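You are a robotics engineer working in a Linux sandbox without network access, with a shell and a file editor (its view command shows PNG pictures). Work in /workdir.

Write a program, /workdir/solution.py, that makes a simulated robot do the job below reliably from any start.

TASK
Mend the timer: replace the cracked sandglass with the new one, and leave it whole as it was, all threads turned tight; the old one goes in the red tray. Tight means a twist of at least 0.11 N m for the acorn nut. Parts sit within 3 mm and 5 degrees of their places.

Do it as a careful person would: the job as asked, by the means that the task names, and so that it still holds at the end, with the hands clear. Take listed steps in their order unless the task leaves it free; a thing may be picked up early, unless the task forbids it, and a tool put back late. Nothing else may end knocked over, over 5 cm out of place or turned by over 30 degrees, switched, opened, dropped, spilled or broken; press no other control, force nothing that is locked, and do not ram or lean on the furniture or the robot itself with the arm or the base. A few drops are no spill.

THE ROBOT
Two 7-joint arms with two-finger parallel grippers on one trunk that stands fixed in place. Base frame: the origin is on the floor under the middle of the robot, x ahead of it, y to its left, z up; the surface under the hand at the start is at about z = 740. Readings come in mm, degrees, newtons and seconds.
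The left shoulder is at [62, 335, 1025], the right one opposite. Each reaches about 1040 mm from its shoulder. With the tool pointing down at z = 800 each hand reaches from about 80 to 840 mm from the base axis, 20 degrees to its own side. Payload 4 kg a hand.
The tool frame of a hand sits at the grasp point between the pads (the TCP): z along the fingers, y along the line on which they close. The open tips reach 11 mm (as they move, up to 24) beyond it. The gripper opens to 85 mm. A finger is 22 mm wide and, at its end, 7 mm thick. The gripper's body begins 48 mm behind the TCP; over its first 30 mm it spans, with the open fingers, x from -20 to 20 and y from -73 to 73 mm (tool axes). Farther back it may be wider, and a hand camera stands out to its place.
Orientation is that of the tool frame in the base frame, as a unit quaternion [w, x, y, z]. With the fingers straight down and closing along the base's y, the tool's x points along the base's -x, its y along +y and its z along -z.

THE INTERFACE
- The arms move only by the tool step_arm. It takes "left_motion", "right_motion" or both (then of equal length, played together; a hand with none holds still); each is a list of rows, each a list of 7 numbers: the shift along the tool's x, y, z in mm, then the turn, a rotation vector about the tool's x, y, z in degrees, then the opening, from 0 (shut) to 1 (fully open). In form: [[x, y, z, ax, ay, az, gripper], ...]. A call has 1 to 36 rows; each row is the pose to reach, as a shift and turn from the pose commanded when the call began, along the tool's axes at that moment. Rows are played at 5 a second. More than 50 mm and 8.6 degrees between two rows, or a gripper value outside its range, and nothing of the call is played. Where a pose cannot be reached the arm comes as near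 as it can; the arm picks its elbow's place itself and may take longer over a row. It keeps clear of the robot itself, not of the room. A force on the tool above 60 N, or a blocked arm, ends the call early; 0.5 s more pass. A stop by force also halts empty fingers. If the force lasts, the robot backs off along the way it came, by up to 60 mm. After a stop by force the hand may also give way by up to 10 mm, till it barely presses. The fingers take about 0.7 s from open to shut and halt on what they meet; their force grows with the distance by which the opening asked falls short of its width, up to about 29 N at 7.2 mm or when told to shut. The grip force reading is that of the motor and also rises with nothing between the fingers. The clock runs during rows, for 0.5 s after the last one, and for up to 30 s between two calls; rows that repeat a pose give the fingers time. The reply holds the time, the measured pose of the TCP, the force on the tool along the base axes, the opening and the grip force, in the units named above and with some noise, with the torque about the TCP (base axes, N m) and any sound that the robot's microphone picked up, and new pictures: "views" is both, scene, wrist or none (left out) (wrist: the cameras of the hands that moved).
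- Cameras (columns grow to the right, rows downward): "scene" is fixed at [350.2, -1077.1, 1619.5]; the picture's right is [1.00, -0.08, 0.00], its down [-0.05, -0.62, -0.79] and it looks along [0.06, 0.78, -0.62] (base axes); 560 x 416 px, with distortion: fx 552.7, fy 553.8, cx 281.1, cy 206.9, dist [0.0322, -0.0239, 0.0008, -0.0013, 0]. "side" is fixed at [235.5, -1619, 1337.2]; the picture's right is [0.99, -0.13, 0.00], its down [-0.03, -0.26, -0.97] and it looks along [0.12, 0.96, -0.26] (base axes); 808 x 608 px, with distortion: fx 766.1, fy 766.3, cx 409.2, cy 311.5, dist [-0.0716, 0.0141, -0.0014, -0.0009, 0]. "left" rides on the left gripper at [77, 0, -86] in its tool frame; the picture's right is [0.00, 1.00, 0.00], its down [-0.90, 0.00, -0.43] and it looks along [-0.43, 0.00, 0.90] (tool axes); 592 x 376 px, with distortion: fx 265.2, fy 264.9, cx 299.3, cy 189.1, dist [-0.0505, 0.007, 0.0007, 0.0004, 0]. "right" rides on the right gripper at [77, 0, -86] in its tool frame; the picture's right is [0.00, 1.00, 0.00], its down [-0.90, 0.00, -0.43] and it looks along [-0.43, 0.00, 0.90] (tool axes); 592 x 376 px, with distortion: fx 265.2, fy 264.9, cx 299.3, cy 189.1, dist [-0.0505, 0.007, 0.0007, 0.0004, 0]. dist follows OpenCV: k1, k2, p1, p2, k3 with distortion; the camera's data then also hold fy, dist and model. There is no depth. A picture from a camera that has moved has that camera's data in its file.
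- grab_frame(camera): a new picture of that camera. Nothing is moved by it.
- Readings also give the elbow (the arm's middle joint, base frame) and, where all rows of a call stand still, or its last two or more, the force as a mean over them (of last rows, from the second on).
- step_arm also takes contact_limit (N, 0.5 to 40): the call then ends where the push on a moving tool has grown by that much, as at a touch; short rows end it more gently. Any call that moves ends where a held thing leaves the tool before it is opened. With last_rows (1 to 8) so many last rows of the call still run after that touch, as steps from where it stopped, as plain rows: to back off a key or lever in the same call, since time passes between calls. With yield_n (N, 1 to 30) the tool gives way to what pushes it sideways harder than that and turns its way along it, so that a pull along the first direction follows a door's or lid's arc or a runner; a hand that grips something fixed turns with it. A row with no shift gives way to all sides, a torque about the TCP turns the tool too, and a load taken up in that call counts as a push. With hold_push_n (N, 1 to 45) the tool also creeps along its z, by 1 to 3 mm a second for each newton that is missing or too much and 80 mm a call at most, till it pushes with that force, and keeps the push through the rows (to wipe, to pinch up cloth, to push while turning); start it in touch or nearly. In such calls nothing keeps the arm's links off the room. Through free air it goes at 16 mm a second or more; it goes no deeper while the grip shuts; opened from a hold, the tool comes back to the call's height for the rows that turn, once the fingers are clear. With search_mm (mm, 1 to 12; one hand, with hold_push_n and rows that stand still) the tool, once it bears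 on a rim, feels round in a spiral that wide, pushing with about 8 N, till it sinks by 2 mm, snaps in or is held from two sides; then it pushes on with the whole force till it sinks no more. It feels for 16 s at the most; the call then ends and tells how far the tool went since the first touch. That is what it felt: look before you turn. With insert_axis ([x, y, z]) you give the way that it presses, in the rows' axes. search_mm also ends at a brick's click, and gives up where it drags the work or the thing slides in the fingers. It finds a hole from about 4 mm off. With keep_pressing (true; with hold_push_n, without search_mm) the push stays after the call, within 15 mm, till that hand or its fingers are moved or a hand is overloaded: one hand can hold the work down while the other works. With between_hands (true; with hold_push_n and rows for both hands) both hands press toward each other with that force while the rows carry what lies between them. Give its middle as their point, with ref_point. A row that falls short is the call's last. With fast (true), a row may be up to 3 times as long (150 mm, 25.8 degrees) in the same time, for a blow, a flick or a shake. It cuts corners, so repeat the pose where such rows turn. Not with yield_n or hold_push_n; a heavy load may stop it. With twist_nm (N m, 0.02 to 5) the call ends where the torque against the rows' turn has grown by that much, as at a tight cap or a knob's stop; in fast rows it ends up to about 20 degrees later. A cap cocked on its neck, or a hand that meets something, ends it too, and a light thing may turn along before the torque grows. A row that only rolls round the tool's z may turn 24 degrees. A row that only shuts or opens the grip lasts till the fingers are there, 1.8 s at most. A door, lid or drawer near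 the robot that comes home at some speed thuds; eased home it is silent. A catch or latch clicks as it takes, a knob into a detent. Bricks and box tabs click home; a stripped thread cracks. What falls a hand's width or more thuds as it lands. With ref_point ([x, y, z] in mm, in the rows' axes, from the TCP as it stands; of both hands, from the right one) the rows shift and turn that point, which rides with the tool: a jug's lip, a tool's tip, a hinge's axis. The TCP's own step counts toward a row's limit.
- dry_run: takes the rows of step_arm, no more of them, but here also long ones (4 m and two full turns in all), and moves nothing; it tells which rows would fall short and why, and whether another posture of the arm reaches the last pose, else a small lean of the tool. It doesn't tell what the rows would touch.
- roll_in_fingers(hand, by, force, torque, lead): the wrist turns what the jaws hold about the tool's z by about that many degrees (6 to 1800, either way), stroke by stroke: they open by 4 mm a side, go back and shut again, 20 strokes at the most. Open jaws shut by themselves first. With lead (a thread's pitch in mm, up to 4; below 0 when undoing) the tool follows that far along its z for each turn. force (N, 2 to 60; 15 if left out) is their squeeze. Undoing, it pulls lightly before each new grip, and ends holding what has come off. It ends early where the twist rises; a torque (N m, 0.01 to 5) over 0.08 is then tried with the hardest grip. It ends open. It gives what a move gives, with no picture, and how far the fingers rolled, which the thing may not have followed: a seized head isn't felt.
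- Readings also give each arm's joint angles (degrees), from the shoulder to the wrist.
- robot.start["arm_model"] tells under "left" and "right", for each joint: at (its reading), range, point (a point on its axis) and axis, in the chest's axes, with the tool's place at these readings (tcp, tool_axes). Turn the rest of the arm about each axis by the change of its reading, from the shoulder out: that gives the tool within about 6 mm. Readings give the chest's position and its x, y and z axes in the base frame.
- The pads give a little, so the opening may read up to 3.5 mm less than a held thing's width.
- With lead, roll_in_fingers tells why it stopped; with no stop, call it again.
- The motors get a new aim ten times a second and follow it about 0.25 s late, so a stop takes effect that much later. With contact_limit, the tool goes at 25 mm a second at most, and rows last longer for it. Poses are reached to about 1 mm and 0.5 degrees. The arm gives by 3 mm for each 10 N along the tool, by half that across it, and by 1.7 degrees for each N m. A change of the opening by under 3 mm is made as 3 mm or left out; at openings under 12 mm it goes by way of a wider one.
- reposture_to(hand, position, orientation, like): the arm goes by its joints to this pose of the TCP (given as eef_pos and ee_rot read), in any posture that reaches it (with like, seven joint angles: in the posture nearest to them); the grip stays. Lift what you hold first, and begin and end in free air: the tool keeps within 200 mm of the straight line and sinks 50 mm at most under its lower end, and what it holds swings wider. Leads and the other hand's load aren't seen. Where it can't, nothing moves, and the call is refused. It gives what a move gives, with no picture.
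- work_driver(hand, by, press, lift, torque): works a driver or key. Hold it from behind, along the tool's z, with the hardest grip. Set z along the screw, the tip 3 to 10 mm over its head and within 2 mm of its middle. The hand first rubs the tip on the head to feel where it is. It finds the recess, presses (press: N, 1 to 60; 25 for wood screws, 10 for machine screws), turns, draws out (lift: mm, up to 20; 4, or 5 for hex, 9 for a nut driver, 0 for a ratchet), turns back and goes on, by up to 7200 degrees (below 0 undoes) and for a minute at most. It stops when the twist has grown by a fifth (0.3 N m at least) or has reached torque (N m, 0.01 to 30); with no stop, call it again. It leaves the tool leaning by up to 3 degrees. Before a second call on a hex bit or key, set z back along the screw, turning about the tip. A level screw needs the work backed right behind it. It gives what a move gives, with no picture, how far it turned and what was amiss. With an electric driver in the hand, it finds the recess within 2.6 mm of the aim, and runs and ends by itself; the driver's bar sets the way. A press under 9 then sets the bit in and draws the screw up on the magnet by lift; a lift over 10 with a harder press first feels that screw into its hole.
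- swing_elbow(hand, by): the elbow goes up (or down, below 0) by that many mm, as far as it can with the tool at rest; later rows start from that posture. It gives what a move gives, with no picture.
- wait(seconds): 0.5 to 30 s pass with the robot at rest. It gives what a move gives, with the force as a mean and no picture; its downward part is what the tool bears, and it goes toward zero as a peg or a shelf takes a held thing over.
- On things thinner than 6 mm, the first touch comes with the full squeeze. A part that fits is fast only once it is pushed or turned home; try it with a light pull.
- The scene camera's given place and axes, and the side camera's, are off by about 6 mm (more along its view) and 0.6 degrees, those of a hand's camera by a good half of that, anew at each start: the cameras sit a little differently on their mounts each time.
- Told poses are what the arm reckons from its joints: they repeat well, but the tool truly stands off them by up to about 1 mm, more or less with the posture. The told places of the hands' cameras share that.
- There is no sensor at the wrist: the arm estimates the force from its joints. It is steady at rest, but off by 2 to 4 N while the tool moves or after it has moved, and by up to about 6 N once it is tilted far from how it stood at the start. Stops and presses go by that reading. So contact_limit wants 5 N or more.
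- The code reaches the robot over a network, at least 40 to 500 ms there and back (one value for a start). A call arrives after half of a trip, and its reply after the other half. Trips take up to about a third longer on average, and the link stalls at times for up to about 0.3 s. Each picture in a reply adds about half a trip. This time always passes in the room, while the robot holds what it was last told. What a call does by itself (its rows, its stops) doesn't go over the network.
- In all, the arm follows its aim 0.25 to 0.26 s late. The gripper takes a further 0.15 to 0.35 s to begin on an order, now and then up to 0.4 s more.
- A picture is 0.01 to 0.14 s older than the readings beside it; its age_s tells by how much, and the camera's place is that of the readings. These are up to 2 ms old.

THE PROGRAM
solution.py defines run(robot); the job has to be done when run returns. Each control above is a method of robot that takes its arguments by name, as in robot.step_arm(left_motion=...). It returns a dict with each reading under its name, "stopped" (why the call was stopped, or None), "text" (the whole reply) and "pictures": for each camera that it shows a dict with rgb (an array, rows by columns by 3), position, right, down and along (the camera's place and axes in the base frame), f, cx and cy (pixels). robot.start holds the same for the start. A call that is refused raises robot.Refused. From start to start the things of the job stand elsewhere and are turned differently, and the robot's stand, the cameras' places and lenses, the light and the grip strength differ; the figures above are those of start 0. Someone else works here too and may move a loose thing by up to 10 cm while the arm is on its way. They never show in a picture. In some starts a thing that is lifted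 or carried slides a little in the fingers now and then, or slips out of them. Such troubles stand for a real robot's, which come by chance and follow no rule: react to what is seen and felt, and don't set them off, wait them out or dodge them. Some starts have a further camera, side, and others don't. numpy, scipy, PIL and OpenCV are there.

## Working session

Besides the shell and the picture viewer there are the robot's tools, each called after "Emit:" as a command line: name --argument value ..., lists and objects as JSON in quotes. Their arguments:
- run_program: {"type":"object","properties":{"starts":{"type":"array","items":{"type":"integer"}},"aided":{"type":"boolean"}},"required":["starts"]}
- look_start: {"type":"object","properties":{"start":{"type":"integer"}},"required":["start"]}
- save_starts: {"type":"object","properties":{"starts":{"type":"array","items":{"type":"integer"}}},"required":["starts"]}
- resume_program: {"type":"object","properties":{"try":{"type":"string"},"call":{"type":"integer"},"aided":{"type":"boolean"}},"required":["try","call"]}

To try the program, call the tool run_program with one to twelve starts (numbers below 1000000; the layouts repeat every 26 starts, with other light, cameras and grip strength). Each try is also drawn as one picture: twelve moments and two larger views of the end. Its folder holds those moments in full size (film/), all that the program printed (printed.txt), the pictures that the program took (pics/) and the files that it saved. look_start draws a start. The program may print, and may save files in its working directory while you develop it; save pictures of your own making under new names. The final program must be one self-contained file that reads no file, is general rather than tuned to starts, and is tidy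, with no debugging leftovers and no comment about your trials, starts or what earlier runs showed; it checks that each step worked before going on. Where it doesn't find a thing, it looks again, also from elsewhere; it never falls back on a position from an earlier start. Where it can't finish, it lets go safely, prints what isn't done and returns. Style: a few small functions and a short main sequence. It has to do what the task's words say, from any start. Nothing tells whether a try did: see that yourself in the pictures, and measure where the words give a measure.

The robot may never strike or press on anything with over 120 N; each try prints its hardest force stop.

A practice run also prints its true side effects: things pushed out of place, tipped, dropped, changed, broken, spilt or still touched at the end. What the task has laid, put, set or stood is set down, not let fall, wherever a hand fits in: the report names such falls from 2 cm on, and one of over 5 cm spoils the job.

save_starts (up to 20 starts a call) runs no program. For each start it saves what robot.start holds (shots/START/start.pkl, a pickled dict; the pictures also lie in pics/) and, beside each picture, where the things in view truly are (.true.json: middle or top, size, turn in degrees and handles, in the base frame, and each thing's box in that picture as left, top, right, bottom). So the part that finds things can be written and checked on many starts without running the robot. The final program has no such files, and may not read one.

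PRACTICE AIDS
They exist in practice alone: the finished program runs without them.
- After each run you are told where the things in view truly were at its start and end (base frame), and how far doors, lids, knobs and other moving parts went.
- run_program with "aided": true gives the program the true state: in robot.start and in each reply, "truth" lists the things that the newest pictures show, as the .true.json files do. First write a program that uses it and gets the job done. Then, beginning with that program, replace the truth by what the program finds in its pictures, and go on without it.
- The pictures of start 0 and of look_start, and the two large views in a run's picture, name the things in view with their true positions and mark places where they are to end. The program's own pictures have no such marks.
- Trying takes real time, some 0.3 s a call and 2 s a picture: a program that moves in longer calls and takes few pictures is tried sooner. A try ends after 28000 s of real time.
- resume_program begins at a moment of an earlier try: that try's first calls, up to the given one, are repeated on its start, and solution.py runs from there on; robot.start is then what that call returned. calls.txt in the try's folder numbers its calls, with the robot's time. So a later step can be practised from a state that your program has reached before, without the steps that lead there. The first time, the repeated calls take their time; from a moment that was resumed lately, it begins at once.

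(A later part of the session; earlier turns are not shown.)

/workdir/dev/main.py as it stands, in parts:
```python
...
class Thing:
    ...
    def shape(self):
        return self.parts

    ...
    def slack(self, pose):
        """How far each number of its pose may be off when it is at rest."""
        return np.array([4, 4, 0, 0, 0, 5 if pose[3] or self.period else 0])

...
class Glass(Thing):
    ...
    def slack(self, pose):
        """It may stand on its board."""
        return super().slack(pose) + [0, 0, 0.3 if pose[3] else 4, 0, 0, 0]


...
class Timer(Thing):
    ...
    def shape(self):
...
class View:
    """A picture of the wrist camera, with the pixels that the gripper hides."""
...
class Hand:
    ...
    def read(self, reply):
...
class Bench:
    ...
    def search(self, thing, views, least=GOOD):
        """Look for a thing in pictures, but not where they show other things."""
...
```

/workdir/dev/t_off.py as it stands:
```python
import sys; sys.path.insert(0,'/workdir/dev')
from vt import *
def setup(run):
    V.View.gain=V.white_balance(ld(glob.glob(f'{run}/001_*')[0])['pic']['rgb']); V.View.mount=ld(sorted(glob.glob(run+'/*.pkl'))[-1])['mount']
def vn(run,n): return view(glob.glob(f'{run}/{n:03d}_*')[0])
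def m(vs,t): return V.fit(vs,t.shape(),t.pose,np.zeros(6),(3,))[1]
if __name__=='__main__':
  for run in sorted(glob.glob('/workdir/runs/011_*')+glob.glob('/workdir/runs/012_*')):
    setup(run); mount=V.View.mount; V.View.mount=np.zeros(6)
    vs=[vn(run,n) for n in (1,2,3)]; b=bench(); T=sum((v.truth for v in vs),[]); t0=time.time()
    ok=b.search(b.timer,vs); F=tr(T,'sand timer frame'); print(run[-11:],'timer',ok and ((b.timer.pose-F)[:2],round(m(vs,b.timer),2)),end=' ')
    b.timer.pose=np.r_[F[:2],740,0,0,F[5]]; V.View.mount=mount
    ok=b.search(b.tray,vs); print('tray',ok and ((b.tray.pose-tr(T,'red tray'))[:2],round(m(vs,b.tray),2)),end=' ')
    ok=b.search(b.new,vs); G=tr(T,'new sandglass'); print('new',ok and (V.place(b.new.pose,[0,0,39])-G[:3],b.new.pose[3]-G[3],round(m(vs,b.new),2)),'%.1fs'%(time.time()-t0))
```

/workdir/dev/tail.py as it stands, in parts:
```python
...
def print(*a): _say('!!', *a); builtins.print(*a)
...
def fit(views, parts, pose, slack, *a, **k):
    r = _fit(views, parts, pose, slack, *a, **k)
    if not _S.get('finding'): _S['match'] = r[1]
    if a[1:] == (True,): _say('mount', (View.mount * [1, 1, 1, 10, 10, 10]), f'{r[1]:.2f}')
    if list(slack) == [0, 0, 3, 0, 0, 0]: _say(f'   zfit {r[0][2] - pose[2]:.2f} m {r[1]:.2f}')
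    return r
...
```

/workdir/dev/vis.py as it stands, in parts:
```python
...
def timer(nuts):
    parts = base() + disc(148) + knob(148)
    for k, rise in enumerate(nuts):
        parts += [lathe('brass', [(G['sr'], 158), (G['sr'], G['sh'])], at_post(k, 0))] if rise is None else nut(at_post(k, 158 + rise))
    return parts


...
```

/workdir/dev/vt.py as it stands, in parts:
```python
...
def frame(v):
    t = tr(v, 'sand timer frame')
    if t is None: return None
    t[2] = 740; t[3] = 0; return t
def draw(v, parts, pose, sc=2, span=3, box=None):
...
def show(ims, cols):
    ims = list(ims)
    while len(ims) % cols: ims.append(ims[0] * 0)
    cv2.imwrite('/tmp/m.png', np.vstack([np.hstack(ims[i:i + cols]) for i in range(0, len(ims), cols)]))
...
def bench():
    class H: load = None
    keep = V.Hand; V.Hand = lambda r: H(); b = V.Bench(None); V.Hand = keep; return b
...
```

Emit:
run_program --starts '[1,3,24,30,73,44,100,101,102,103,104,105]' --aided true

```text
start 1: the program ran to its end; ended at 482 s after 233 calls; force stops 0; side effects: none; picture: runs/019_start1/film.png
truly, at the start (base frame, mm): sand timer frame middle [536.0, 79.0, 823.0], turned -121.0 degrees; new sandglass middle [529.0, 286.0, 813.0], turned -68.0 degrees; timer top plate middle [535.0, 79.0, 904.0], turned -121.0 degrees; acorn nut middle [579.0, 53.0, 909.0], turned -121.0 degrees; acorn nut middle [536.0, 129.0, 909.0], turned -121.0 degrees; acorn nut middle [492.0, 54.0, 909.0], turned -121.0 degrees; cracked sandglass middle [536.0, 79.0, 823.0], turned -121.0 degrees; red tray top [573.0, -187.0, 744.0], turned -67.0 degrees; red tray middle [573.0, -187.0, 755.0], turned -67.0 degrees
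truly, at the end (base frame, mm): sand timer frame middle [535.0, 87.0, 823.0], turned -124.0 degrees; new sandglass middle [529.0, 286.0, 813.0], turned -68.0 degrees; timer top plate middle [535.0, 87.0, 904.0], turned -124.0 degrees; acorn nut middle [577.0, 59.0, 909.0], turned -124.0 degrees; acorn nut middle [539.0, 137.0, 909.0], turned 139.0 degrees; acorn nut middle [490.0, 65.0, 909.0], turned -124.0 degrees; cracked sandglass middle [535.0, 87.0, 823.0], turned -124.0 degrees; red tray top [573.0, -187.0, 744.0], turned -67.0 degrees; glass board middle [555.0, 280.0, 744.0], turned -102.0 degrees
unscrew: injected slip
unscrew: the acorn nut has moved
The timer is mended.

start 3: the program ran to its end; ended at 493 s after 207 calls; force stops 0; side effects: none; picture: runs/019_start3/film.png
truly, at the start (base frame, mm): sand timer frame middle [545.0, 46.0, 823.0], turned -142.0 degrees; new sandglass middle [419.0, 290.0, 813.0], turned 127.0 degrees; timer top plate middle [545.0, 46.0, 904.0], turned -142.0 degrees; acorn nut middle [576.0, 7.0, 909.0], turned -142.0 degrees; acorn nut middle [563.0, 93.0, 909.0], turned -142.0 degrees; acorn nut middle [496.0, 39.0, 909.0], turned -142.0 degrees; cracked sandglass middle [545.0, 46.0, 823.0], turned -142.0 degrees; red tray top [448.0, -200.0, 744.0], turned -80.0 degrees; glass board middle [485.0, 319.0, 744.0], turned -107.0 degrees; red tray middle [448.0, -200.0, 755.0], turned -80.0 degrees
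truly, at the end (base frame, mm): sand timer frame middle [550.0, 58.0, 823.0], turned -146.0 degrees; new sandglass middle [424.0, 294.0, 813.0], turned 120.0 degrees; timer top plate middle [550.0, 58.0, 904.0], turned -146.0 degrees; acorn nut middle [578.0, 16.0, 909.0], turned -146.0 degrees; acorn nut middle [572.0, 103.0, 909.0], turned 69.0 degrees; acorn nut middle [500.0, 55.0, 909.0], turned -146.0 degrees; cracked sandglass middle [551.0, 58.0, 823.0], turned -147.0 degrees; red tray top [448.0, -200.0, 744.0], turned -80.0 degrees; glass board middle [490.0, 320.0, 744.0], turned -110.0 degrees; sand timer leaflet middle [795.0, 198.0, 873.0], turned -95.0 degrees
screw_on: injected slip
screw_on: the acorn nut stood higher than it seemed
The timer is mended.

start 24: the program ran to its end; ended at 1398 s after 592 calls; force stops 0; side effects: none; picture: runs/019_start24/film.png
truly, at the start (base frame, mm): sand timer frame middle [692.0, 113.0, 823.0], turned -118.0 degrees; new sandglass middle [619.0, 334.0, 813.0], turned -120.0 degrees; timer top plate middle [692.0, 113.0, 904.0], turned -118.0 degrees; acorn nut middle [736.0, 90.0, 909.0], turned -118.0 degrees; acorn nut middle [690.0, 163.0, 909.0], turned -118.0 degrees; acorn nut middle [650.0, 87.0, 909.0], turned -118.0 degrees; cracked sandglass middle [692.0, 113.0, 823.0], turned -118.0 degrees; red tray top [574.0, -109.0, 744.0], turned -120.0 degrees; red tray middle [574.0, -109.0, 755.0], turned -120.0 degrees; glass board middle [565.0, 352.0, 744.0], turned -95.0 degrees
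truly, at the end (base frame, mm): sand timer frame middle [691.0, 113.0, 823.0], turned -117.0 degrees; new sandglass middle [690.0, 113.0, 823.0], turned -117.0 degrees; timer top plate middle [691.0, 114.0, 904.0], turned -117.0 degrees; acorn nut middle [736.0, 90.0, 909.0], turned 100.0 degrees; acorn nut middle [689.0, 163.0, 909.0], turned -25.0 degrees; acorn nut middle [649.0, 86.0, 909.0], turned -144.0 degrees; cracked sandglass middle [572.0, -109.0, 809.0], turned 172.0 degrees; red tray top [574.0, -109.0, 744.0], turned -120.0 degrees; red tray middle [574.0, -109.0, 755.0], turned -120.0 degrees; glass board middle [565.0, 352.0, 744.0], turned -95.0 degrees
unscrew: the acorn nut slipped out of the fingers
unscrew: the acorn nut is nowhere to be seen
unscrew: the acorn nut has moved
The timer is mended.

start 30: the program ran to its end; ended at 1404 s after 643 calls; force stops 0; side effects: none; picture: runs/019_start30/film.png
truly, at the start (base frame, mm): sand timer frame middle [599.0, 76.0, 823.0], turned -100.0 degrees; new sandglass middle [329.0, 328.0, 765.0], turned -99.0 degrees; timer top plate middle [599.0, 76.0, 904.0], turned -100.0 degrees; acorn nut middle [649.0, 67.0, 909.0], turned -100.0 degrees; acorn nut middle [583.0, 123.0, 909.0], turned -100.0 degrees; acorn nut middle [567.0, 38.0, 909.0], turned -100.0 degrees; cracked sandglass middle [599.0, 76.0, 823.0], turned -100.0 degrees; red tray top [437.0, -210.0, 744.0], turned -107.0 degrees; glass board middle [487.0, 255.0, 744.0], turned -88.0 degrees; red tray middle [437.0, -210.0, 755.0], turned -107.0 degrees
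truly, at the end (base frame, mm): sand timer frame middle [600.0, 74.0, 823.0], turned -95.0 degrees; new sandglass middle [600.0, 74.0, 823.0], turned -60.0 degrees; timer top plate middle [601.0, 74.0, 904.0], turned -94.0 degrees; acorn nut middle [650.0, 69.0, 909.0], turned -167.0 degrees; acorn nut middle [579.0, 119.0, 909.0], turned -97.0 degrees; acorn nut middle [572.0, 32.0, 909.0], turned 95.0 degrees; cracked sandglass middle [437.0, -211.0, 809.0], turned -78.0 degrees; red tray top [437.0, -210.0, 744.0], turned -107.0 degrees; glass board middle [487.0, 255.0, 744.0], turned -88.0 degrees
screw_on: the acorn nut does not come off
screw_on: the timer is not where it was
The timer is mended.

start 73: the program ran to its end; ended at 1280 s after 569 calls; force stops 0; side effects: none; picture: runs/019_start73/film.png
truly, at the start (base frame, mm): sand timer frame middle [629.0, 29.0, 823.0], turned -104.0 degrees; new sandglass middle [383.0, 270.0, 765.0], turned -81.0 degrees; timer top plate middle [629.0, 29.0, 904.0], turned -104.0 degrees; acorn nut middle [678.0, 17.0, 909.0], turned -104.0 degrees; acorn nut middle [615.0, 77.0, 909.0], turned -104.0 degrees; acorn nut middle [594.0, -7.0, 909.0], turned -104.0 degrees; cracked sandglass middle [629.0, 29.0, 823.0], turned -104.0 degrees; red tray top [493.0, -212.0, 744.0], turned -72.0 degrees; glass board middle [535.0, 300.0, 744.0], turned -90.0 degrees
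truly, at the end (base frame, mm): sand timer frame middle [619.0, 30.0, 823.0], turned -104.0 degrees; new sandglass middle [620.0, 30.0, 823.0], turned -108.0 degrees; timer top plate middle [619.0, 30.0, 904.0], turned -104.0 degrees; acorn nut middle [668.0, 18.0, 909.0], turned 106.0 degrees; acorn nut middle [606.0, 78.0, 909.0], turned -117.0 degrees; acorn nut middle [584.0, -6.0, 909.0], turned -117.0 degrees; cracked sandglass middle [492.0, -209.0, 809.0], turned -82.0 degrees; red tray top [493.0, -212.0, 744.0], turned -72.0 degrees; glass board middle [535.0, 300.0, 744.0], turned -90.0 degrees
The timer is mended.

start 44: the program ran to its end; ended at 1364 s after 560 calls; force stops 0; side effects: none; picture: runs/019_start44/film.png
truly, at the start (base frame, mm): sand timer frame middle [627.0, 154.0, 823.0], turned -69.0 degrees; new sandglass middle [385.0, 380.0, 765.0], turned -103.0 degrees; timer top plate middle [627.0, 154.0, 904.0], turned -69.0 degrees; acorn nut middle [674.0, 171.0, 909.0], turned -69.0 degrees; acorn nut middle [589.0, 186.0, 909.0], turned -69.0 degrees; acorn nut middle [619.0, 105.0, 909.0], turned -69.0 degrees; cracked sandglass middle [627.0, 154.0, 823.0], turned -69.0 degrees; red tray top [538.0, -145.0, 744.0], turned -76.0 degrees; red tray middle [538.0, -145.0, 755.0], turned -76.0 degrees
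truly, at the end (base frame, mm): sand timer frame middle [636.0, 158.0, 823.0], turned -77.0 degrees; new sandglass middle [636.0, 158.0, 823.0], turned -7.0 degrees; timer top plate middle [636.0, 158.0, 904.0], turned -77.0 degrees; acorn nut middle [685.0, 169.0, 909.0], turned -48.0 degrees; acorn nut middle [602.0, 195.0, 909.0], turned 95.0 degrees; acorn nut middle [621.0, 110.0, 909.0], turned 131.0 degrees; cracked sandglass middle [538.0, -142.0, 809.0], turned -76.0 degrees; red tray top [538.0, -145.0, 744.0], turned -76.0 degrees; red tray middle [538.0, -145.0, 755.0], turned -76.0 degrees; glass board middle [539.0, 340.0, 744.0], turned -96.0 degrees
The timer is mended.

start 100: the program ran to its end; ended at 1036 s after 514 calls; force stops 0; side effects: none; picture: runs/019_start100/film.png
truly, at the start (base frame, mm): sand timer frame middle [386.0, 2.0, 823.0], turned -101.0 degrees; new sandglass middle [426.0, 220.0, 813.0], turned 70.0 degrees; timer top plate middle [386.0, 2.0, 904.0], turned -101.0 degrees; acorn nut middle [435.0, -7.0, 909.0], turned -101.0 degrees; acorn nut middle [370.0, 50.0, 909.0], turned -101.0 degrees; acorn nut middle [353.0, -35.0, 909.0], turned -101.0 degrees; cracked sandglass middle [386.0, 2.0, 823.0], turned -101.0 degrees; red tray top [486.0, -220.0, 744.0], turned -90.0 degrees; red tray middle [486.0, -220.0, 755.0], turned -90.0 degrees
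truly, at the end (base frame, mm): sand timer frame middle [380.0, -3.0, 823.0], turned -109.0 degrees; new sandglass middle [380.0, -4.0, 823.0], turned -40.0 degrees; timer top plate middle [379.0, -3.0, 904.0], turned -109.0 degrees; acorn nut middle [427.0, -20.0, 909.0], turned -37.0 degrees; acorn nut middle [371.0, 46.0, 909.0], turned -44.0 degrees; acorn nut middle [342.0, -36.0, 909.0], turned -25.0 degrees; cracked sandglass middle [487.0, -220.0, 809.0], turned -80.0 degrees; red tray top [486.0, -220.0, 744.0], turned -90.0 degrees; glass board middle [487.0, 260.0, 744.0], turned -101.0 degrees; sand timer leaflet middle [802.0, -13.0, 873.0], turned -96.0 degrees
The timer is mended.

start 101: the program ran to its end; ended at 1323 s after 528 calls; force stops 0; side effects: none; picture: runs/019_start101/film.png
truly, at the start (base frame, mm): sand timer frame middle [607.0, 118.0, 823.0], turned -67.0 degrees; new sandglass middle [485.0, 312.0, 813.0], turned -23.0 degrees; timer top plate middle [607.0, 118.0, 904.0], turned -67.0 degrees; acorn nut middle [653.0, 138.0, 909.0], turned -67.0 degrees; acorn nut middle [567.0, 148.0, 909.0], turned -67.0 degrees; acorn nut middle [601.0, 69.0, 909.0], turned -67.0 degrees; cracked sandglass middle [607.0, 118.0, 823.0], turned -67.0 degrees; red tray top [476.0, -210.0, 744.0], turned -61.0 degrees; glass board middle [525.0, 316.0, 744.0], turned -95.0 degrees; red tray middle [476.0, -210.0, 755.0], turned -61.0 degrees
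truly, at the end (base frame, mm): sand timer frame middle [614.0, 122.0, 823.0], turned -80.0 degrees; new sandglass middle [613.0, 121.0, 823.0], turned -103.0 degrees; timer top plate middle [614.0, 122.0, 904.0], turned -80.0 degrees; acorn nut middle [663.0, 131.0, 909.0], turned -55.0 degrees; acorn nut middle [582.0, 161.0, 909.0], turned 109.0 degrees; acorn nut middle [596.0, 75.0, 909.0], turned -39.0 degrees; cracked sandglass middle [478.0, -211.0, 809.0], turned -82.0 degrees; red tray top [476.0, -210.0, 744.0], turned -61.0 degrees; glass board middle [525.0, 316.0, 744.0], turned -95.0 degrees
screw_on: the acorn nut slipped out of the fingers
The timer is mended.

start 102: the program ran to its end; ended at 1271 s after 547 calls; force stops 0; side effects: none; picture: runs/019_start102/film.png
truly, at the start (base frame, mm): sand timer frame middle [692.0, 113.0, 823.0], turned -118.0 degrees; new sandglass middle [619.0, 334.0, 813.0], turned -120.0 degrees; timer top plate middle [692.0, 113.0, 904.0], turned -118.0 degrees; acorn nut middle [736.0, 90.0, 909.0], turned -118.0 degrees; acorn nut middle [690.0, 163.0, 909.0], turned -118.0 degrees; acorn nut middle [650.0, 87.0, 909.0], turned -118.0 degrees; cracked sandglass middle [692.0, 113.0, 823.0], turned -118.0 degrees; red tray top [574.0, -109.0, 744.0], turned -120.0 degrees; glass board middle [565.0, 352.0, 744.0], turned -95.0 degrees
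truly, at the end (base frame, mm): sand timer frame middle [692.0, 114.0, 823.0], turned -118.0 degrees; new sandglass middle [692.0, 114.0, 823.0], turned -110.0 degrees; timer top plate middle [692.0, 114.0, 904.0], turned -118.0 degrees; acorn nut middle [736.0, 91.0, 909.0], turned 121.0 degrees; acorn nut middle [690.0, 164.0, 909.0], turned 94.0 degrees; acorn nut middle [650.0, 87.0, 909.0], turned -117.0 degrees; cracked sandglass middle [575.0, -108.0, 809.0], turned 170.0 degrees; red tray top [574.0, -109.0, 744.0], turned -120.0 degrees; red tray middle [574.0, -109.0, 755.0], turned -120.0 degrees; glass board middle [565.0, 352.0, 744.0], turned -95.0 degrees
calibrate_camera: the timer is nowhere to be seen
The timer is mended.

start 103: the program ran to its end; ended at 1137 s after 507 calls; force stops 0; side effects: none; picture: runs/019_start103/film.png
truly, at the start (base frame, mm): sand timer frame middle [558.0, -32.0, 823.0], turned -156.0 degrees; new sandglass middle [475.0, 132.0, 813.0], turned 70.0 degrees; timer top plate middle [558.0, -32.0, 904.0], turned -156.0 degrees; acorn nut middle [578.0, -77.0, 909.0], turned -156.0 degrees; acorn nut middle [587.0, 9.0, 909.0], turned -156.0 degrees; acorn nut middle [508.0, -27.0, 909.0], turned -156.0 degrees; cracked sandglass middle [558.0, -32.0, 823.0], turned -156.0 degrees; red tray top [512.0, -250.0, 744.0], turned -76.0 degrees; red tray middle [512.0, -250.0, 755.0], turned -76.0 degrees
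truly, at the end (base frame, mm): sand timer frame middle [561.0, -26.0, 823.0], turned -158.0 degrees; new sandglass middle [561.0, -26.0, 823.0], turned 29.0 degrees; timer top plate middle [560.0, -25.0, 904.0], turned -158.0 degrees; acorn nut middle [579.0, -72.0, 909.0], turned -119.0 degrees; acorn nut middle [592.0, 14.0, 909.0], turned -142.0 degrees; acorn nut middle [511.0, -18.0, 909.0], turned -112.0 degrees; cracked sandglass middle [511.0, -250.0, 809.0], turned 158.0 degrees; red tray top [512.0, -250.0, 744.0], turned -76.0 degrees; glass board middle [534.0, 199.0, 744.0], turned -86.0 degrees
The timer is mended.

start 104: the program ran to its end; ended at 1050 s after 505 calls; force stops 0; side effects: none; picture: runs/019_start104/film.png
truly, at the start (base frame, mm): sand timer frame middle [346.0, -36.0, 823.0], turned -133.0 degrees; new sandglass middle [542.0, 189.0, 813.0], turned 55.0 degrees; timer top plate middle [346.0, -36.0, 904.0], turned -133.0 degrees; acorn nut middle [382.0, -71.0, 909.0], turned -133.0 degrees; acorn nut middle [357.0, 12.0, 909.0], turned -133.0 degrees; acorn nut middle [298.0, -51.0, 909.0], turned -133.0 degrees; cracked sandglass middle [346.0, -36.0, 823.0], turned -133.0 degrees; red tray top [473.0, -296.0, 744.0], turned -90.0 degrees; glass board middle [492.0, 192.0, 744.0], turned -80.0 degrees; red tray middle [473.0, -296.0, 755.0], turned -90.0 degrees
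truly, at the end (base frame, mm): sand timer frame middle [340.0, -40.0, 823.0], turned -133.0 degrees; new sandglass middle [340.0, -40.0, 823.0], turned -78.0 degrees; timer top plate middle [340.0, -40.0, 904.0], turned -133.0 degrees; acorn nut middle [376.0, -74.0, 909.0], turned -86.0 degrees; acorn nut middle [351.0, 9.0, 909.0], turned -52.0 degrees; acorn nut middle [292.0, -54.0, 909.0], turned -84.0 degrees; cracked sandglass middle [473.0, -297.0, 809.0], turned -88.0 degrees; red tray top [473.0, -296.0, 744.0], turned -90.0 degrees; glass board middle [492.0, 192.0, 744.0], turned -80.0 degrees; red tray middle [473.0, -296.0, 755.0], turned -90.0 degrees
The timer is mended.

start 105: the program ran to its end; ended at 1100 s after 516 calls; force stops 0; side effects: none; picture: runs/019_start105/film.png
truly, at the start (base frame, mm): sand timer frame middle [536.0, 79.0, 823.0], turned -121.0 degrees; new sandglass middle [529.0, 286.0, 813.0], turned -68.0 degrees; timer top plate middle [535.0, 79.0, 904.0], turned -121.0 degrees; acorn nut middle [579.0, 53.0, 909.0], turned -121.0 degrees; acorn nut middle [536.0, 129.0, 909.0], turned -121.0 degrees; acorn nut middle [492.0, 54.0, 909.0], turned -121.0 degrees; cracked sandglass middle [536.0, 79.0, 823.0], turned -121.0 degrees; red tray top [573.0, -187.0, 744.0], turned -67.0 degrees; glass board middle [555.0, 280.0, 744.0], turned -102.0 degrees
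truly, at the end (base frame, mm): sand timer frame middle [532.0, 75.0, 823.0], turned -122.0 degrees; new sandglass middle [531.0, 75.0, 823.0], turned 169.0 degrees; timer top plate middle [532.0, 75.0, 904.0], turned -122.0 degrees; acorn nut middle [574.0, 49.0, 909.0], turned 56.0 degrees; acorn nut middle [533.0, 125.0, 909.0], turned 47.0 degrees; acorn nut middle [487.0, 52.0, 909.0], turned 65.0 degrees; cracked sandglass middle [575.0, -190.0, 809.0], turned -76.0 degrees; red tray top [573.0, -187.0, 744.0], turned -67.0 degrees; glass board middle [555.0, 280.0, 744.0], turned -102.0 degrees
The timer is mended.
```

```bash
cd /workdir; grep -B32 -A28 'does not come off' runs/019_start30/log.txt | cut -c1-190; echo ======; head -16 runs/019_start102/log.txt | cut -c1-190; echo =====; grep -B4 -A22 'slipped out' runs/019_start24/log.txt | cut -c1-190
```

```text
1020  #103 spot timer [599.9  71.  739.4  19. ] m 0.68 err [ 0.9  1.  -0.6] tilt 0 dyaw -1.0 hand [567.3  31.8 965.5] 163 -0 j3 23.6
1020    zfit -0.30 m 0.72
1020 == screw_on 1047
1025  #104 spot acorn nut [ 589.6  254.7  750.5 -127.9] m 0.75 err [-0.4 -0.3  0. ] tilt 0 hand [588.3 255.7 963.9] 281 0 j3 57.8
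1025  take acorn nut wrist 281 lean 0 lies False
1033  #105 spot acorn nut [ 589.1  255.1  750.5 -127.9] m 0.71 err [-0.9  0.1  0. ] tilt 0 hand [589.7 255.2 815.7] 282 -0 j3 51.2
1039  #106 held acorn nut [ 0.3 -0.4 14.9] [750.5   0.    0. ] m 0.95 err [-1.3  0.4  0. ] tilt 0
1047    zfit -0.71 m 0.82
1047  #107 held acorn nut [ 0.3 -0.4 15.6] [948.8   0.1   0. ] m 0.82 err [-0.2  0.2 -0.7] tilt 0
1047  find timer 1 0 >0.58 1.4s False
1047  #107 spot timer [599.   71.1 739.5  19.8] m 0.48 err [ 0.   1.1 -0.5] tilt 0 dyaw -0.2 hand [599.3  70.9 964.4] 306 -0 j3 57.5
1051    zfit -0.05 m 0.95
1051  #108 held acorn nut [ 0.3 -0.4 15.7] [930.8   0.6   0.2] m 0.95 err [-0.   1.1 -0.7] tilt 1
1051  #108 spot timer [598.7  71.4 738.9  20.2] m 0.62 err [-0.3  1.4 -1.1] tilt 0 dyaw 0.2 hand [648.4  61.9 946.5] 305 -0 j3 54.6
1053    zfit 0.50 m 0.85
1053  #109 held acorn nut [ 0.3 -0.4 15.2] [919.6   0.1   0.6] m 0.85 err [-0.4  0.6  0.1] tilt 0
1053  #109 spot timer [598.8  71.3 739.3  20.2] m 0.64 err [-0.2  1.3 -0.7] tilt 0 dyaw 0.2 hand [649.1  63.2 934.8] 305 -1 j3 54.4
1062    zfit 0.92 m 0.89
1062  #110 held acorn nut [ 0.3 -0.4 14.2] [914.6   0.7  -0.3] m 0.89 err [0.3 0.4 1.1] tilt 0
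1072    zfit 1.09 m 0.89
1072  #111 held acorn nut [ 0.3 -0.4 13.2] [952.1   0.4   0.1] m 0.89 err [-0.8  1.5  0.6] tilt 0
1072  #111 spot timer [599.6  71.5 739.4  20. ] m 0.56 err [-0.4  1.5 -0.6] tilt 0 dyaw -0.0 hand [598.7  71.3 965.2] 306 -0 j3 55.6
1075    zfit -0.28 m 0.91
1075  #112 held acorn nut [ 0.3 -0.4 13.4] [929.8   0.4   0.2] m 0.91 err [-0.8  1.   0.3] tilt 0
1075  #112 spot timer [599.4  71.6 739.3  20.2] m 0.62 err [-0.6  1.6 -0.7] tilt 0 dyaw 0.2 hand [648.7  63.8 943.2] 305 -0 j3 54.8
1076    zfit -0.39 m 0.92
1076  #113 held acorn nut [ 0.3 -0.4 13.8] [919.5   0.4   0.2] m 0.92 err [-1.  1. -0.] tilt 0
1076  #113 spot timer [599.5  71.6 739.   20.2] m 0.60 err [-0.5  1.6 -1. ] tilt 0 dyaw 0.2 hand [649.5  63.8 933.3] 305 -0 j3 54.5
1079    stop [649.0, 64.5, 930.3] [0.4, 0.5, 2.8] stopped in row 7 (left hand): the force on the tool changed by as much as was asked; the commanded pose now li 
1084    zfit 0.34 m 0.85
1084  #114 held acorn nut [ 0.3 -0.4 13.5] [917.6   0.7  -0. ] m 0.85 err [0.5 0.6 1.1] tilt 0
1092    stop [649.2, 64.3, 931.6] [-1.1, -2.0, 2.1] stopped in row 5 (left hand): the force on the tool changed by as much as was asked; the commanded pose now li 
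1093 !! screw_on: the acorn nut does not come off
1105    zfit -0.22 m 0.06
1105    zfit 0.54 m 0.07
1105    zfit -0.44 m 0.11
1105  find acorn nut 1 158 >0.30 1.8s True [631.3  71.7 908.5  90.    0.  280.5] m 0.65 err [0.8 0.7 0.5] tilt 90
1109  #116 spot acorn nut [630.1  72.1 908.5 278.9] m 0.65 err [-0.4  1.   0.5] tilt 90 hand [630.8  71.  964.9] 205 0 j3 5.8
1109  take acorn nut wrist 198 lean 0 lies True
1115  #117 held acorn nut [-0.5 -1.4 14.7] [908.5  90.    0. ] m 0.69 err [-0.4  2.1  0.5] tilt 90
1128    zfit 0.39 m 0.71
1128  #118 held acorn nut [-0.5 -1.4 14.3] [789.9  90.1   0.2] m 0.71 err [ 1.1 -0.2  0.9] tilt 90
1133    stop [515.6, 447.7, 764.6] [0.1, -0.8, 2.4] stopped in row 14 (left hand): the force on the tool changed by as much as was asked; the commanded pose now l 
1143  #119 spot acorn nut [515.7 447.2 750.5 191.9] m 0.75 err [-1.4 -1.3 -0.5] tilt 90 hand [517.2 448.  965.1] 268 -0 j3 31.7
1143  take acorn nut wrist 267 lean 30.0 lies True
1152  find acorn nut 1 0 >0.63 1.8s True [515.6 447.4 750.5  90.    0.  181.1] m 0.64 err [-1.4 -1.1 -0.5] tilt 90
1152  #120 spot acorn nut [515.6 447.4 750.5 181.1] m 0.53 err [-1.4 -1.1 -0.5] tilt 90 hand [512.9 458.4 818.2] 266 30 j3 18.6
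1159  #121 held acorn nut [-0.5 -0.7 21.8] [750.5  90.    0. ] m 0.93 err [-1.8 -1.3  0.5] tilt 90
1177    zfit -0.22 m 0.95
1177  #122 held acorn nut [-0.7 -0.7 22. ] [790.2   0.2   0.2] m 0.95 err [-0.4  0.1 -0.3] tilt 1
1182    stop [515.5, 466.5, 761.6] [2.6, 0.4, 1.6] stopped in row 14 (left hand): the force on the tool changed by as much as was asked; the commanded pose now l 
1193  #123 spot acorn nut [515.5 446.3 750.5  -0.2] m 0.78 err [-0.5 -0.7  0. ] tilt 0 hand [516.1 448.1 964.6] 268 -0 j3 52.9
1193  take acorn nut wrist 268 lean 0 lies False
1201  #124 spot acorn nut [515.  446.6 750.5  -0.2] m 0.60 err [-1.  -0.4  0. ] tilt 0 hand [515.7 445.8 815.8] 268 -0 j3 44.6
1207  #125 held acorn nut [-0.5 -0.6 14. ] [750.5   0.    0. ] m 0.94 err [-1.4 -0.3  0. ] tilt 0
1218    zfit -0.27 m 0.94
1218  #126 held acorn nut [-0.5 -0.6 14.3] [949.5   0.1   0.2] m 0.94 err [-0.7  0.3  0. ] tilt 0
1218  find timer 1 0 >0.61 1.6s False
1218  #126 spot timer [599.1  73.7 739.7  24.2] m 0.51 err [ 0.1  1.7 -0.3] tilt 0 dyaw 0.2 hand [599.7  70.9 963.8] 307 0 j3 49.5
1222    zfit 0.61 m 0.96
1222  #127 held acorn nut [-0.5 -0.6 13.7] [930.3  -0.3   0.4] m 0.96 err [-0.4  1.1 -0.2] tilt 1
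======
3 == calibrate_camera 2
24  find timer 3 0 >0.30 4.0s False
24 !! calibrate_camera: the timer is nowhere to be seen
50  find timer 3 0 >0.30 4.1s True [694.5 112.9 739.6   0.    0.    2.4] m 0.61 err [ 2.5 -0.1 -0.4] tilt 0 dyaw 0.4
58  #7 spot timer [693.3 112.7 739.6   2.5] m 0.68 err [ 1.3 -0.3 -0.4] tilt 0 dyaw 0.5 hand [693.2 111.8 964.4] 45 0 j3 -15.8
60 mount [-2.7 -2.7  0.8  1.7  3.6  1.2] 0.59
64 mount [-3.  -2.8  0.7  1.3  3.8  1.3] 0.63
68 mount [-3.2 -2.8  0.8  1.1  4.5 -0.2] 0.66
72 mount [-3.  -2.6  0.9  1.7  3.8  0.2] 0.66
72 == find_parts 72
72  find tray 3 0 >0.30 0.3s True [ 576.7 -109.2  740.     0.     0.    59.6] m 0.82 err [ 2.7 -0.2  0. ] tilt 0
72  find new sandglass 3 0 >0.30 0.6s True [620.  334.7 774.9   0.    0.    0. ] m 0.91 err [1.  0.7 0.9] tilt 0
72 == stand_new_glass 73
72 == draw_timer_near 73
78  #12 spot timer [692.9 112.6 739.9   2.5] m 0.74 err [ 0.9 -0.4 -0.1] tilt 0 dyaw 0.5 hand [694.  112.6 965.3] 171 0 j3 7.9
78  take timer wrist 171 lean 0 lies False
=====
167  #19 spot timer [661.9 123.3 739.9   2.3] m 0.68 err [-0.1  0.3 -0.1] tilt 0 dyaw 0.3 hand [660.8 173.5 927.1] 36 -0 j3 -63.8
184  #20 spot timer [661.7 123.6 739.9   2.5] m 0.68 err [-0.3  0.6 -0.1] tilt 0 dyaw -0.5 hand [659.5 173.9 928.5] 36 0 j3 -63.7
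198  #21 spot timer [661.7 123.3 739.9   2.5] m 0.68 err [-0.3  0.3 -0.1] tilt 0 dyaw -0.5 hand [659.1 173.1 929.9] 36 0 j3 -63.9
214    stop [608.7, 116.2, 965.4] [0.0, -0.2, -2.1] stopped in row 8 (left hand): the held thing left the tool; the commanded pose is now the measured one 
214 !! unscrew: the acorn nut slipped out of the fingers
224    zfit -1.26 m 0.20
224    zfit -1.69 m 0.10
224    zfit 0.58 m 0.12
224  find acorn nut 1 158 >0.30 1.7s True [627.  129.5 908.5  90.    0.   70.2] m 0.51 err [ 4.4 -1.7 -0.5] tilt 0
230  find acorn nut 1 0 >0.55 1.7s False
230  #23 MISSING acorn nut m 0.22 err [ 4.4 -1.7 -0.5] tilt 0
243  find acorn nut 3 0 >0.30 3.9s False
243 !! unscrew: the acorn nut is nowhere to be seen
257    zfit 0.07 m 0.06
257    zfit 1.30 m 0.09
257    zfit 1.60 m 0.12
257  find acorn nut 1 158 >0.30 0.6s True [622.3 131.3 908.5   0.    0.   70.2] m 0.78 err [-0.7  0.3  0. ] tilt 0
263  find acorn nut 1 0 >0.65 1.7s False
263  #28 spot acorn nut [623.3 131.4 908.5  70.2] m 0.55 err [0.3 0.4 0. ] tilt 0 hand [622.2 131.3 964.9] 60 -0 j3 -21.9
263  take acorn nut wrist 150 lean 15.0 lies False
275  #29 held acorn nut [ 0.3  0.  16.9] [908.5   0.    0. ] m 0.84 err [-0.2  0.6  0. ] tilt 0
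284    zfit -0.02 m 0.95
284  #30 held acorn nut [ 0.3  0.  16.9] [789.2  -0.2  -0.4] m 0.95 err [-0.9  0.5 -0.3] tilt 1
290    stop [515.9, 5.3, 767.1] [1.2, 0.3, -1.1] stopped in row 14 (left hand): the force on the tool changed by as much as was asked; the commanded pose now l 
298  #31 spot acorn nut [514.5   7.6 750.5  84.5] m 0.78 err [1.5 0.6 0. ] tilt 0 hand [512.8   7.7 965. ] 73 0 j3 -24.5
298  take acorn nut wrist 73 lean 0 lies False
307  find acorn nut 1 0 >0.55 0.3s True [484.1 -45.2 750.5   0.    0.   84.5] m 0.84 err [ 1.1 -0.2  0. ] tilt 0
```

```bash
cd /workdir; sed -n '/^1222  #127 held/,$p' runs/019_start30/log.txt | cut -c1-170 | head -42; cat > dev/t_seat.py <<'E'
import glob,re,numpy as np
rows=[]
for f in sorted(sum((glob.glob(f'/workdir/runs/{b}_*/log.txt') for b in ('014','015','018','019')),[])):
    L=[l for l in open(f) if 'zfit' not in l and ' find ' not in l]
    for i,l in enumerate(L):
        g=re.match(r'\d+  #(\d+) held acorn nut \[(.*?)\] \[\s*(\S+).*?m (\S+) err \[(.*?)\] tilt (\d+)',l)
        if not g or not 905<float(g[3])<925 or f'#{g[1]} spot' in L[i+1]: continue
        prev=[k for k in range(i-1,max(i-4,0),-1) if 'spot timer' in L[k]]
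        if not prev: continue
        s=re.search(r'spot timer \[(.*?)\] m (\S+) err \[(.*?)\].*dyaw (\S+)',L[prev[0]]); tz=float(s[1].split()[2]); e=list(map(float,g[5].split()))
        stop='stop' in L[i-1]; again='held acorn' in L[i+1] or '!!' in L[i+1]+L[i+2]
        rows.append((round(float(g[3])-tz-174.5,1),round(float(g[3])-e[2]-914.5,1),stop,again,f.split('/')[-2],g[1],s[3],g[6]))
print(len(rows)); rows.sort()
print('est ',np.quantile([r[0] for r in rows if not r[3]],[0,.05,.25,.5,.75,.95,1])); print('true',np.quantile([r[1] for r in rows if not r[3]],[0,.05,.25,.5,.75,.95,1]), 'stops',sum(r[2] for r in rows if not r[3]))
for r in rows:
    if r[3] or r[0]>0.1 or r[1]>0.4: print(r)
E
python3 dev/t_seat.py
```

```text
1222  #127 held acorn nut [-0.5 -0.6 13.7] [930.3  -0.3   0.4] m 0.96 err [-0.4  1.1 -0.2] tilt 1
1222  #127 spot timer [598.7  73.7 739.4  24.2] m 0.69 err [-0.3  1.7 -0.6] tilt 0 dyaw 0.2 hand [649.1  69.8 944. ] 305 0 j3 46.7
1224    zfit -0.43 m 0.91
1224  #128 held acorn nut [-0.5 -0.6 14.1] [919.5   0.1   0.2] m 0.91 err [-0.6  0.2  0. ] tilt 0
1224  #128 spot timer [598.7  73.9 738.7  24.7] m 0.61 err [-0.3  1.9 -1.3] tilt 0 dyaw 0.7 hand [648.8  68.8 933.6] 305 0 j3 46.8
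1232    zfit -0.47 m 0.83
1232  #129 held acorn nut [-0.5 -0.6 14.6] [913.5  -0.4   0.5] m 0.83 err [ 0.8  0.6 -0. ] tilt 0
1240  find timer 1 0 >0.55 1.7s False
1240  #130 MISSING timer m 0.28 err [-1.3  0.9 -1.3] tilt 0 dyaw -0.3
1240  #130 MISSING acorn nut m 0.28 
1240 !! screw_on: the timer is not where it was
1257  find timer 1 0 >0.60 1.7s False
1257  #131 spot timer [600.3  74.1 739.4  23.7] m 0.50 err [ 0.3  1.1 -0.6] tilt 0 dyaw -1.3 hand [648.3  68.2 964.7] 324 -0 j3 28.9
1260  #132 spot timer [600.   74.1 739.7  24. ] m 0.59 err [-0.   1.1 -0.3] tilt 0 dyaw -1.0 hand [649.8  69.  950. ] 324 0 j3 28.8
1260    zfit 0.01 m 0.82
1261  find timer 1 0 >0.58 1.7s False
1261  #133 spot timer [599.8  74.3 740.7  24.2] m 0.48 err [-0.2  1.3  0.7] tilt 0 dyaw -0.8 hand [649.8  68.1 929. ] 324 0 j3 28.6
1278  find timer 1 0 >0.56 1.5s False
1278  #134 spot timer [599.7  74.9 740.2  24.5] m 0.46 err [-0.3  1.9  0.2] tilt 0 dyaw -0.5 hand [649.4  69.6 928. ] 324 0 j3 57.7
1294  find timer 1 0 >0.58 1.6s False
1294  #135 spot timer [599.7  74.6 740.6  24.6] m 0.48 err [-0.3  1.6  0.6] tilt 0 dyaw -0.4 hand [649.6  70.6 925.6] 324 -0 j3 51.8
1311  find timer 1 0 >0.58 1.6s False
1311  #136 spot timer [599.3  75.1 739.9  24.7] m 0.48 err [-0.7  2.1 -0.1] tilt 0 dyaw -0.3 hand [649.9  70.5 926.3] 324 0 j3 53.7
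1329  find timer 1 0 >0.58 1.8s False
1329  #137 spot timer [599.4  74.9 740.1  24.7] m 0.48 err [-0.6  1.9  0.1] tilt 0 dyaw -0.3 hand [647.8  70.5 924.5] 324 -0 j3 52.2
1393    stop [649.8, 70.1, 924.4] [-1.2, -0.7, 0.5] the twist at the wrist rose to the torque asked for 760.0
1395  #138 spot timer [600.   75.5 740.   24.8] m 0.66 err [ 0.   1.5 -0. ] tilt 0 dyaw -0.2 hand [650.2  70.4 964.8] 139 0 j3 -1.4
1395    zfit -0.28 m 0.64
1395 == return_timer 1460
1398  #139 spot timer [600.4  74.8 740.   24.7] m 0.69 err [0.4 0.8 0. ] tilt 0 dyaw -0.3 hand [599.8  75.1 965.2] 180 0 j3 5.9
1398 == let_go 1462
1404 !! The timer is mended.
122
est  [-2.5 -1.9 -1.1 -0.5 -0.2  0.5  0.7]
true [-1. -1. -1. -1. -1.  0.  0.] stops 54
(-0.9, 0.0, True, True, '014_start63', '102', ' 1.1  0.6 -0.4', '0')
(-0.6, 2.0, False, True, '018_start8', '29', '-0.7 -1.6  0.1', '1')
(0.2, -1.0, False, False, '019_start100', '101', '-0.3 -0.6 -0.4', '0')
(0.2, -1.0, True, False, '018_start30', '107', ' 0.2  1.2 -0.4', '0')
(0.2, -1.0, True, False, '019_start100', '86', '-0.3 -0.8 -0.6', '0')
(0.3, -1.0, False, False, '019_start104', '101', '-0.  -0.  -0.8', '0')
(0.3, -1.0, False, False, '019_start24', '118', '-0.   1.   0.2', '0')
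(0.3, -1.0, False, False, '019_start30', '129', '-0.3  1.9 -1.3', '0')
(0.3, -1.0, True, False, '019_start101', '104', '-0.   0.7 -0.9', '0')
(0.3, 0.0, True, False, '019_start100', '71', '-0.3 -1.2 -0.1', '1')
(0.5, -1.0, False, False, '014_start33', '112', '-0.1  0.7 -0.4', '0')
(0.5, -1.0, False, False, '018_start73', '118', ' 0.  -0.4 -0.3', '0')
(0.5, -1.0, False, False, '019_start102', '77', ' 0.3 -1.5 -0.3', '0')
(0.5, -1.0, False, False, '019_start103', '101', '-0.4 -0.8 -0.4', '0')
(0.5, -1.0, True, False, '014_start68', '111', ' 0.2 -0.2 -0.7', '0')
(0.5, 0.0, True, False, '014_start61', '72', '-0.4 -0.1 -0.6', '1')
(0.5, 0.0, True, False, '015_start2', '36', '0.3 1.1 0.3', '0')
(0.6, -1.0, False, False, '015_start30', '132', '-0.9  1.3 -0.5', '0')
(0.6, -1.0, False, False, '018_start30', '122', '-0.9  1.4 -0.5', '0')
(0.7, -1.0, True, False, '015_start30', '117', '-0.9  1.1 -0.3', '0')
(0.8, -1.0, False, True, '019_start30', '110', '-0.2  1.3 -0.7', '0')
(1.4, -3.0, True, True, '015_start7', '88', ' 0.3 -0.7  1. ', '29')
(1.7, -1.0, False, True, '015_start24', '84', ' 0.7  0.  -0.1', '0')
(2.4, -3.0, True, True, '015_start7', '81', '-0.3 -0.6 -0. ', '30')
(2.6, 0.0, True, True, '015_start24', '91', '-0.  -0.5 -0.5', '0')
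(2.7, 2.0, True, True, '015_start7', '77', '-0.3 -1.   0.7', '1')
(4.1, 2.0, True, True, '019_start30', '114', '-0.5  1.6 -1. ', '0')
(4.4, 5.0, False, True, '015_start7', '73', '-0.3 -0.6  0.4', '0')
(4.6, 2.0, True, True, '015_start24', '77', ' 1.1  0.2 -1.3', '0')
(5.6, 6.0, False, True, '015_start2', '32', '0.4 0.2 0.2', '0')
(5.7, 6.0, False, True, '015_start8', '77', '-0.5 -1.2  0.2', '0')
(5.7, 7.0, False, True, '015_start57', '79', ' 0.1 -0.7  0.3', '0')
(6.1, 1.0, False, True, '015_start7', '84', '-0.3 -0.3  0.3', '30')
(6.1, 5.0, False, True, '015_start30', '98', '-1.9  0.1 -0.5', '0')
(6.3, 4.0, False, True, '015_start24', '80', '-0.4 -0.3 -0.3', '0')
(6.3, 6.0, False, True, '015_start24', '73', '-0.2  0.1 -0.3', '0')
(6.5, 4.0, False, True, '015_start24', '87', '-0.6 -0.5 -0. ', '1')
(7.6, 1.0, False, True, '015_start7', '91', '-0.3 -0.3  0.3', '30')
(8.0, 0.0, True, True, '018_start24', '103', '-0.   0.3 -0.2', '118')
(8.3, 0.0, True, True, '018_start24', '115', '-0.1 -0.  -0.2', '118')
(9.0, 1.0, True, True, '018_start24', '107', '-0. -0. -0.', '118')
(9.3, 1.0, True, True, '018_start24', '99', '-0.   0.1 -0.1', '118')
(9.4, 1.0, True, True, '018_start24', '111', ' 0.1 -0.  -0.5', '118')
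```

```bash
cd /workdir; python3 - <<'E'
import glob,re,numpy as np
for f in sorted(sum((glob.glob(f'/workdir/runs/{b}_*/log.txt') for b in ('018','019')),[])):
    T=open(f).read(); out=[]
    for name in ('timer','acorn nut','top plate','new sandglass','tray'):
        m=sorted(float(x) for x in re.findall(rf'(?:spot {name} \[.*?\]|MISSING {name}) m (\S+)',T))
        out.append(f'{name[:5]} {m[:3]}')
    print(f.split('/')[-2],' '.join(out))
E
cd dev; cat > t_v.py <<'E'
from t_off import *
import sys,re
run='/workdir/runs/'+sys.argv[1]; setup(run); ims=[]
for a in sys.argv[2:]:
    n=int(a); v=vn(run,n); b=bench()
    for t,h in zip((b.plate,b.old,b.new,*b.nuts),v.d['homes']): t.home=h
    F=frame(v)
    g=[x for x in re.findall(r'#(\d+) spot timer \[(.*?)\]',open(run+'/log.txt').read()) if int(x[0])<=n]
    if g: x,y,z,yaw=map(float,g[-1][1].split()); F=np.array([x,y,z,0,0,yaw])
    elif F is not None and n<4: V.View.mount=np.zeros(6)
    p=None
    if F is not None: p,mm=V.fit([v],b.timer.shape(),F,b.timer.slack(F)); print(n,p,mm,V.fit([v],b.timer.shape(),F,b.timer.slack(F),strict=False)[1])
    ims.append(draw(v,b.timer.shape(),p,sc=1.5))
show(ims,2)
E
OMP_NUM_THREADS=1 python3 t_v.py 019_start30 130 134; cp /tmp/m.png /tmp/a.png; OMP_NUM_THREADS=1 python3 t_v.py 019_start102 1 2; python3 -c "
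import cv2,numpy as np; cv2.imwrite('/tmp/m.png',np.vstack([cv2.imread('/tmp/a.png'),cv2.imread('/tmp/m.png')]))"
```

```text
018_start0 timer [0.46, 0.63, 0.66] acorn [0.82, 0.89] top p [] new s [] tray []
018_start1 timer [0.67, 0.67, 0.69] acorn [0.0, 0.35, 0.35] top p [] new s [] tray []
018_start10 timer [0.6, 0.64, 0.65] acorn [0.05, 0.63, 0.68] top p [] new s [] tray []
018_start2 timer [0.56, 0.64, 0.65] acorn [0.59, 0.61, 0.69] top p [] new s [] tray []
018_start24 timer [0.0, 0.11, 0.37] acorn [0.0, 0.27, 0.3] top p [0.91, 0.95] new s [0.89, 0.9] tray [0.94, 0.97]
018_start3 timer [0.48, 0.68, 0.68] acorn [0.55, 0.58, 0.6] top p [] new s [] tray []
018_start30 timer [0.6, 0.6, 0.61] acorn [0.67, 0.69, 0.7] top p [0.06, 0.9, 0.95] new s [0.18, 0.19, 0.22] tray [0.95, 0.96]
018_start57 timer [0.0, 0.52, 0.54] acorn [0.57, 0.6, 0.68] top p [0.94, 0.95] new s [0.56, 0.65, 0.67] tray [0.95, 0.96]
018_start58 timer [0.56, 0.56, 0.57] acorn [0.5, 0.53, 0.55] top p [0.9, 0.95] new s [0.58, 0.58, 0.74] tray [0.95, 0.96]
018_start7 timer [0.1, 0.3, 0.3] acorn [0.42, 0.45, 0.59] top p [0.92, 0.95] new s [0.57, 0.75, 0.76] tray [0.35, 0.57]
018_start73 timer [0.09, 0.28, 0.63] acorn [0.0, 0.39, 0.46] top p [0.91, 0.95] new s [0.07, 0.11, 0.54] tray [0.95, 0.97]
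018_start8 timer [0.39, 0.43, 0.46] acorn [0.3, 0.46, 0.51] top p [] new s [] tray []
019_start1 timer [0.52, 0.67, 0.69] acorn [0.0, 0.34, 0.63] top p [] new s [] tray []
019_start100 timer [0.29, 0.57, 0.58] acorn [0.84, 0.9, 0.92] top p [0.92, 0.95] new s [0.93, 0.95] tray [0.94, 0.96]
019_start101 timer [0.13, 0.2, 0.38] acorn [0.45, 0.49, 0.59] top p [0.89, 0.95] new s [0.89, 0.9] tray [0.95, 0.96]
019_start102 timer [0.14, 0.21, 0.23] acorn [0.63, 0.67, 0.73] top p [0.9, 0.95] new s [0.89, 0.89] tray [0.95, 0.95]
019_start103 timer [0.47, 0.49, 0.7] acorn [0.6, 0.6, 0.61] top p [0.94, 0.95] new s [0.8, 0.89] tray [0.95, 0.96]
019_start104 timer [0.35, 0.36, 0.42] acorn [0.67, 0.72, 0.74] top p [0.88, 0.95] new s [0.83, 0.87] tray [0.95, 0.96]
019_start105 timer [0.1, 0.11, 0.62] acorn [0.71, 0.73, 0.74] top p [0.92, 0.95] new s [0.94, 0.94] tray [0.95, 0.96]
019_start24 timer [0.2, 0.22, 0.46] acorn [0.0, 0.22, 0.55] top p [0.9, 0.95] new s [0.9, 0.93] tray [0.9, 0.95]
019_start3 timer [0.66, 0.67, 0.68] acorn [0.62, 0.69, 0.81] top p [] new s [] tray []
019_start30 timer [0.28, 0.46, 0.48] acorn [0.28, 0.53, 0.6] top p [0.9, 0.95] new s [0.46, 0.62, 0.81] tray [0.95, 0.96]
019_start44 timer [0.2, 0.27, 0.45] acorn [0.45, 0.68, 0.75] top p [0.93, 0.95] new s [0.61, 0.74, 0.78] tray [0.95, 0.96]
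019_start73 timer [0.08, 0.09, 0.56] acorn [0.6, 0.61, 0.71] top p [0.84, 0.95] new s [0.06, 0.62, 0.81] tray [0.95, 0.96]
130 [598.99  73.96 740.14   0.     0.    24.17] 0.28442109625485446 0.6123684890121252
134 [599.64  74.92 740.09   0.     0.    24.5 ] 0.46153846153846156 0.578813589867291
1 [ 697.08  114.17  740.22    0.      0.   -115.77] 0.4138905995299492 0.829661389670621
2 [ 693.86  116.31  741.22    0.      0.   -117.74] 0.6164301713887633 0.8367917011927322
```

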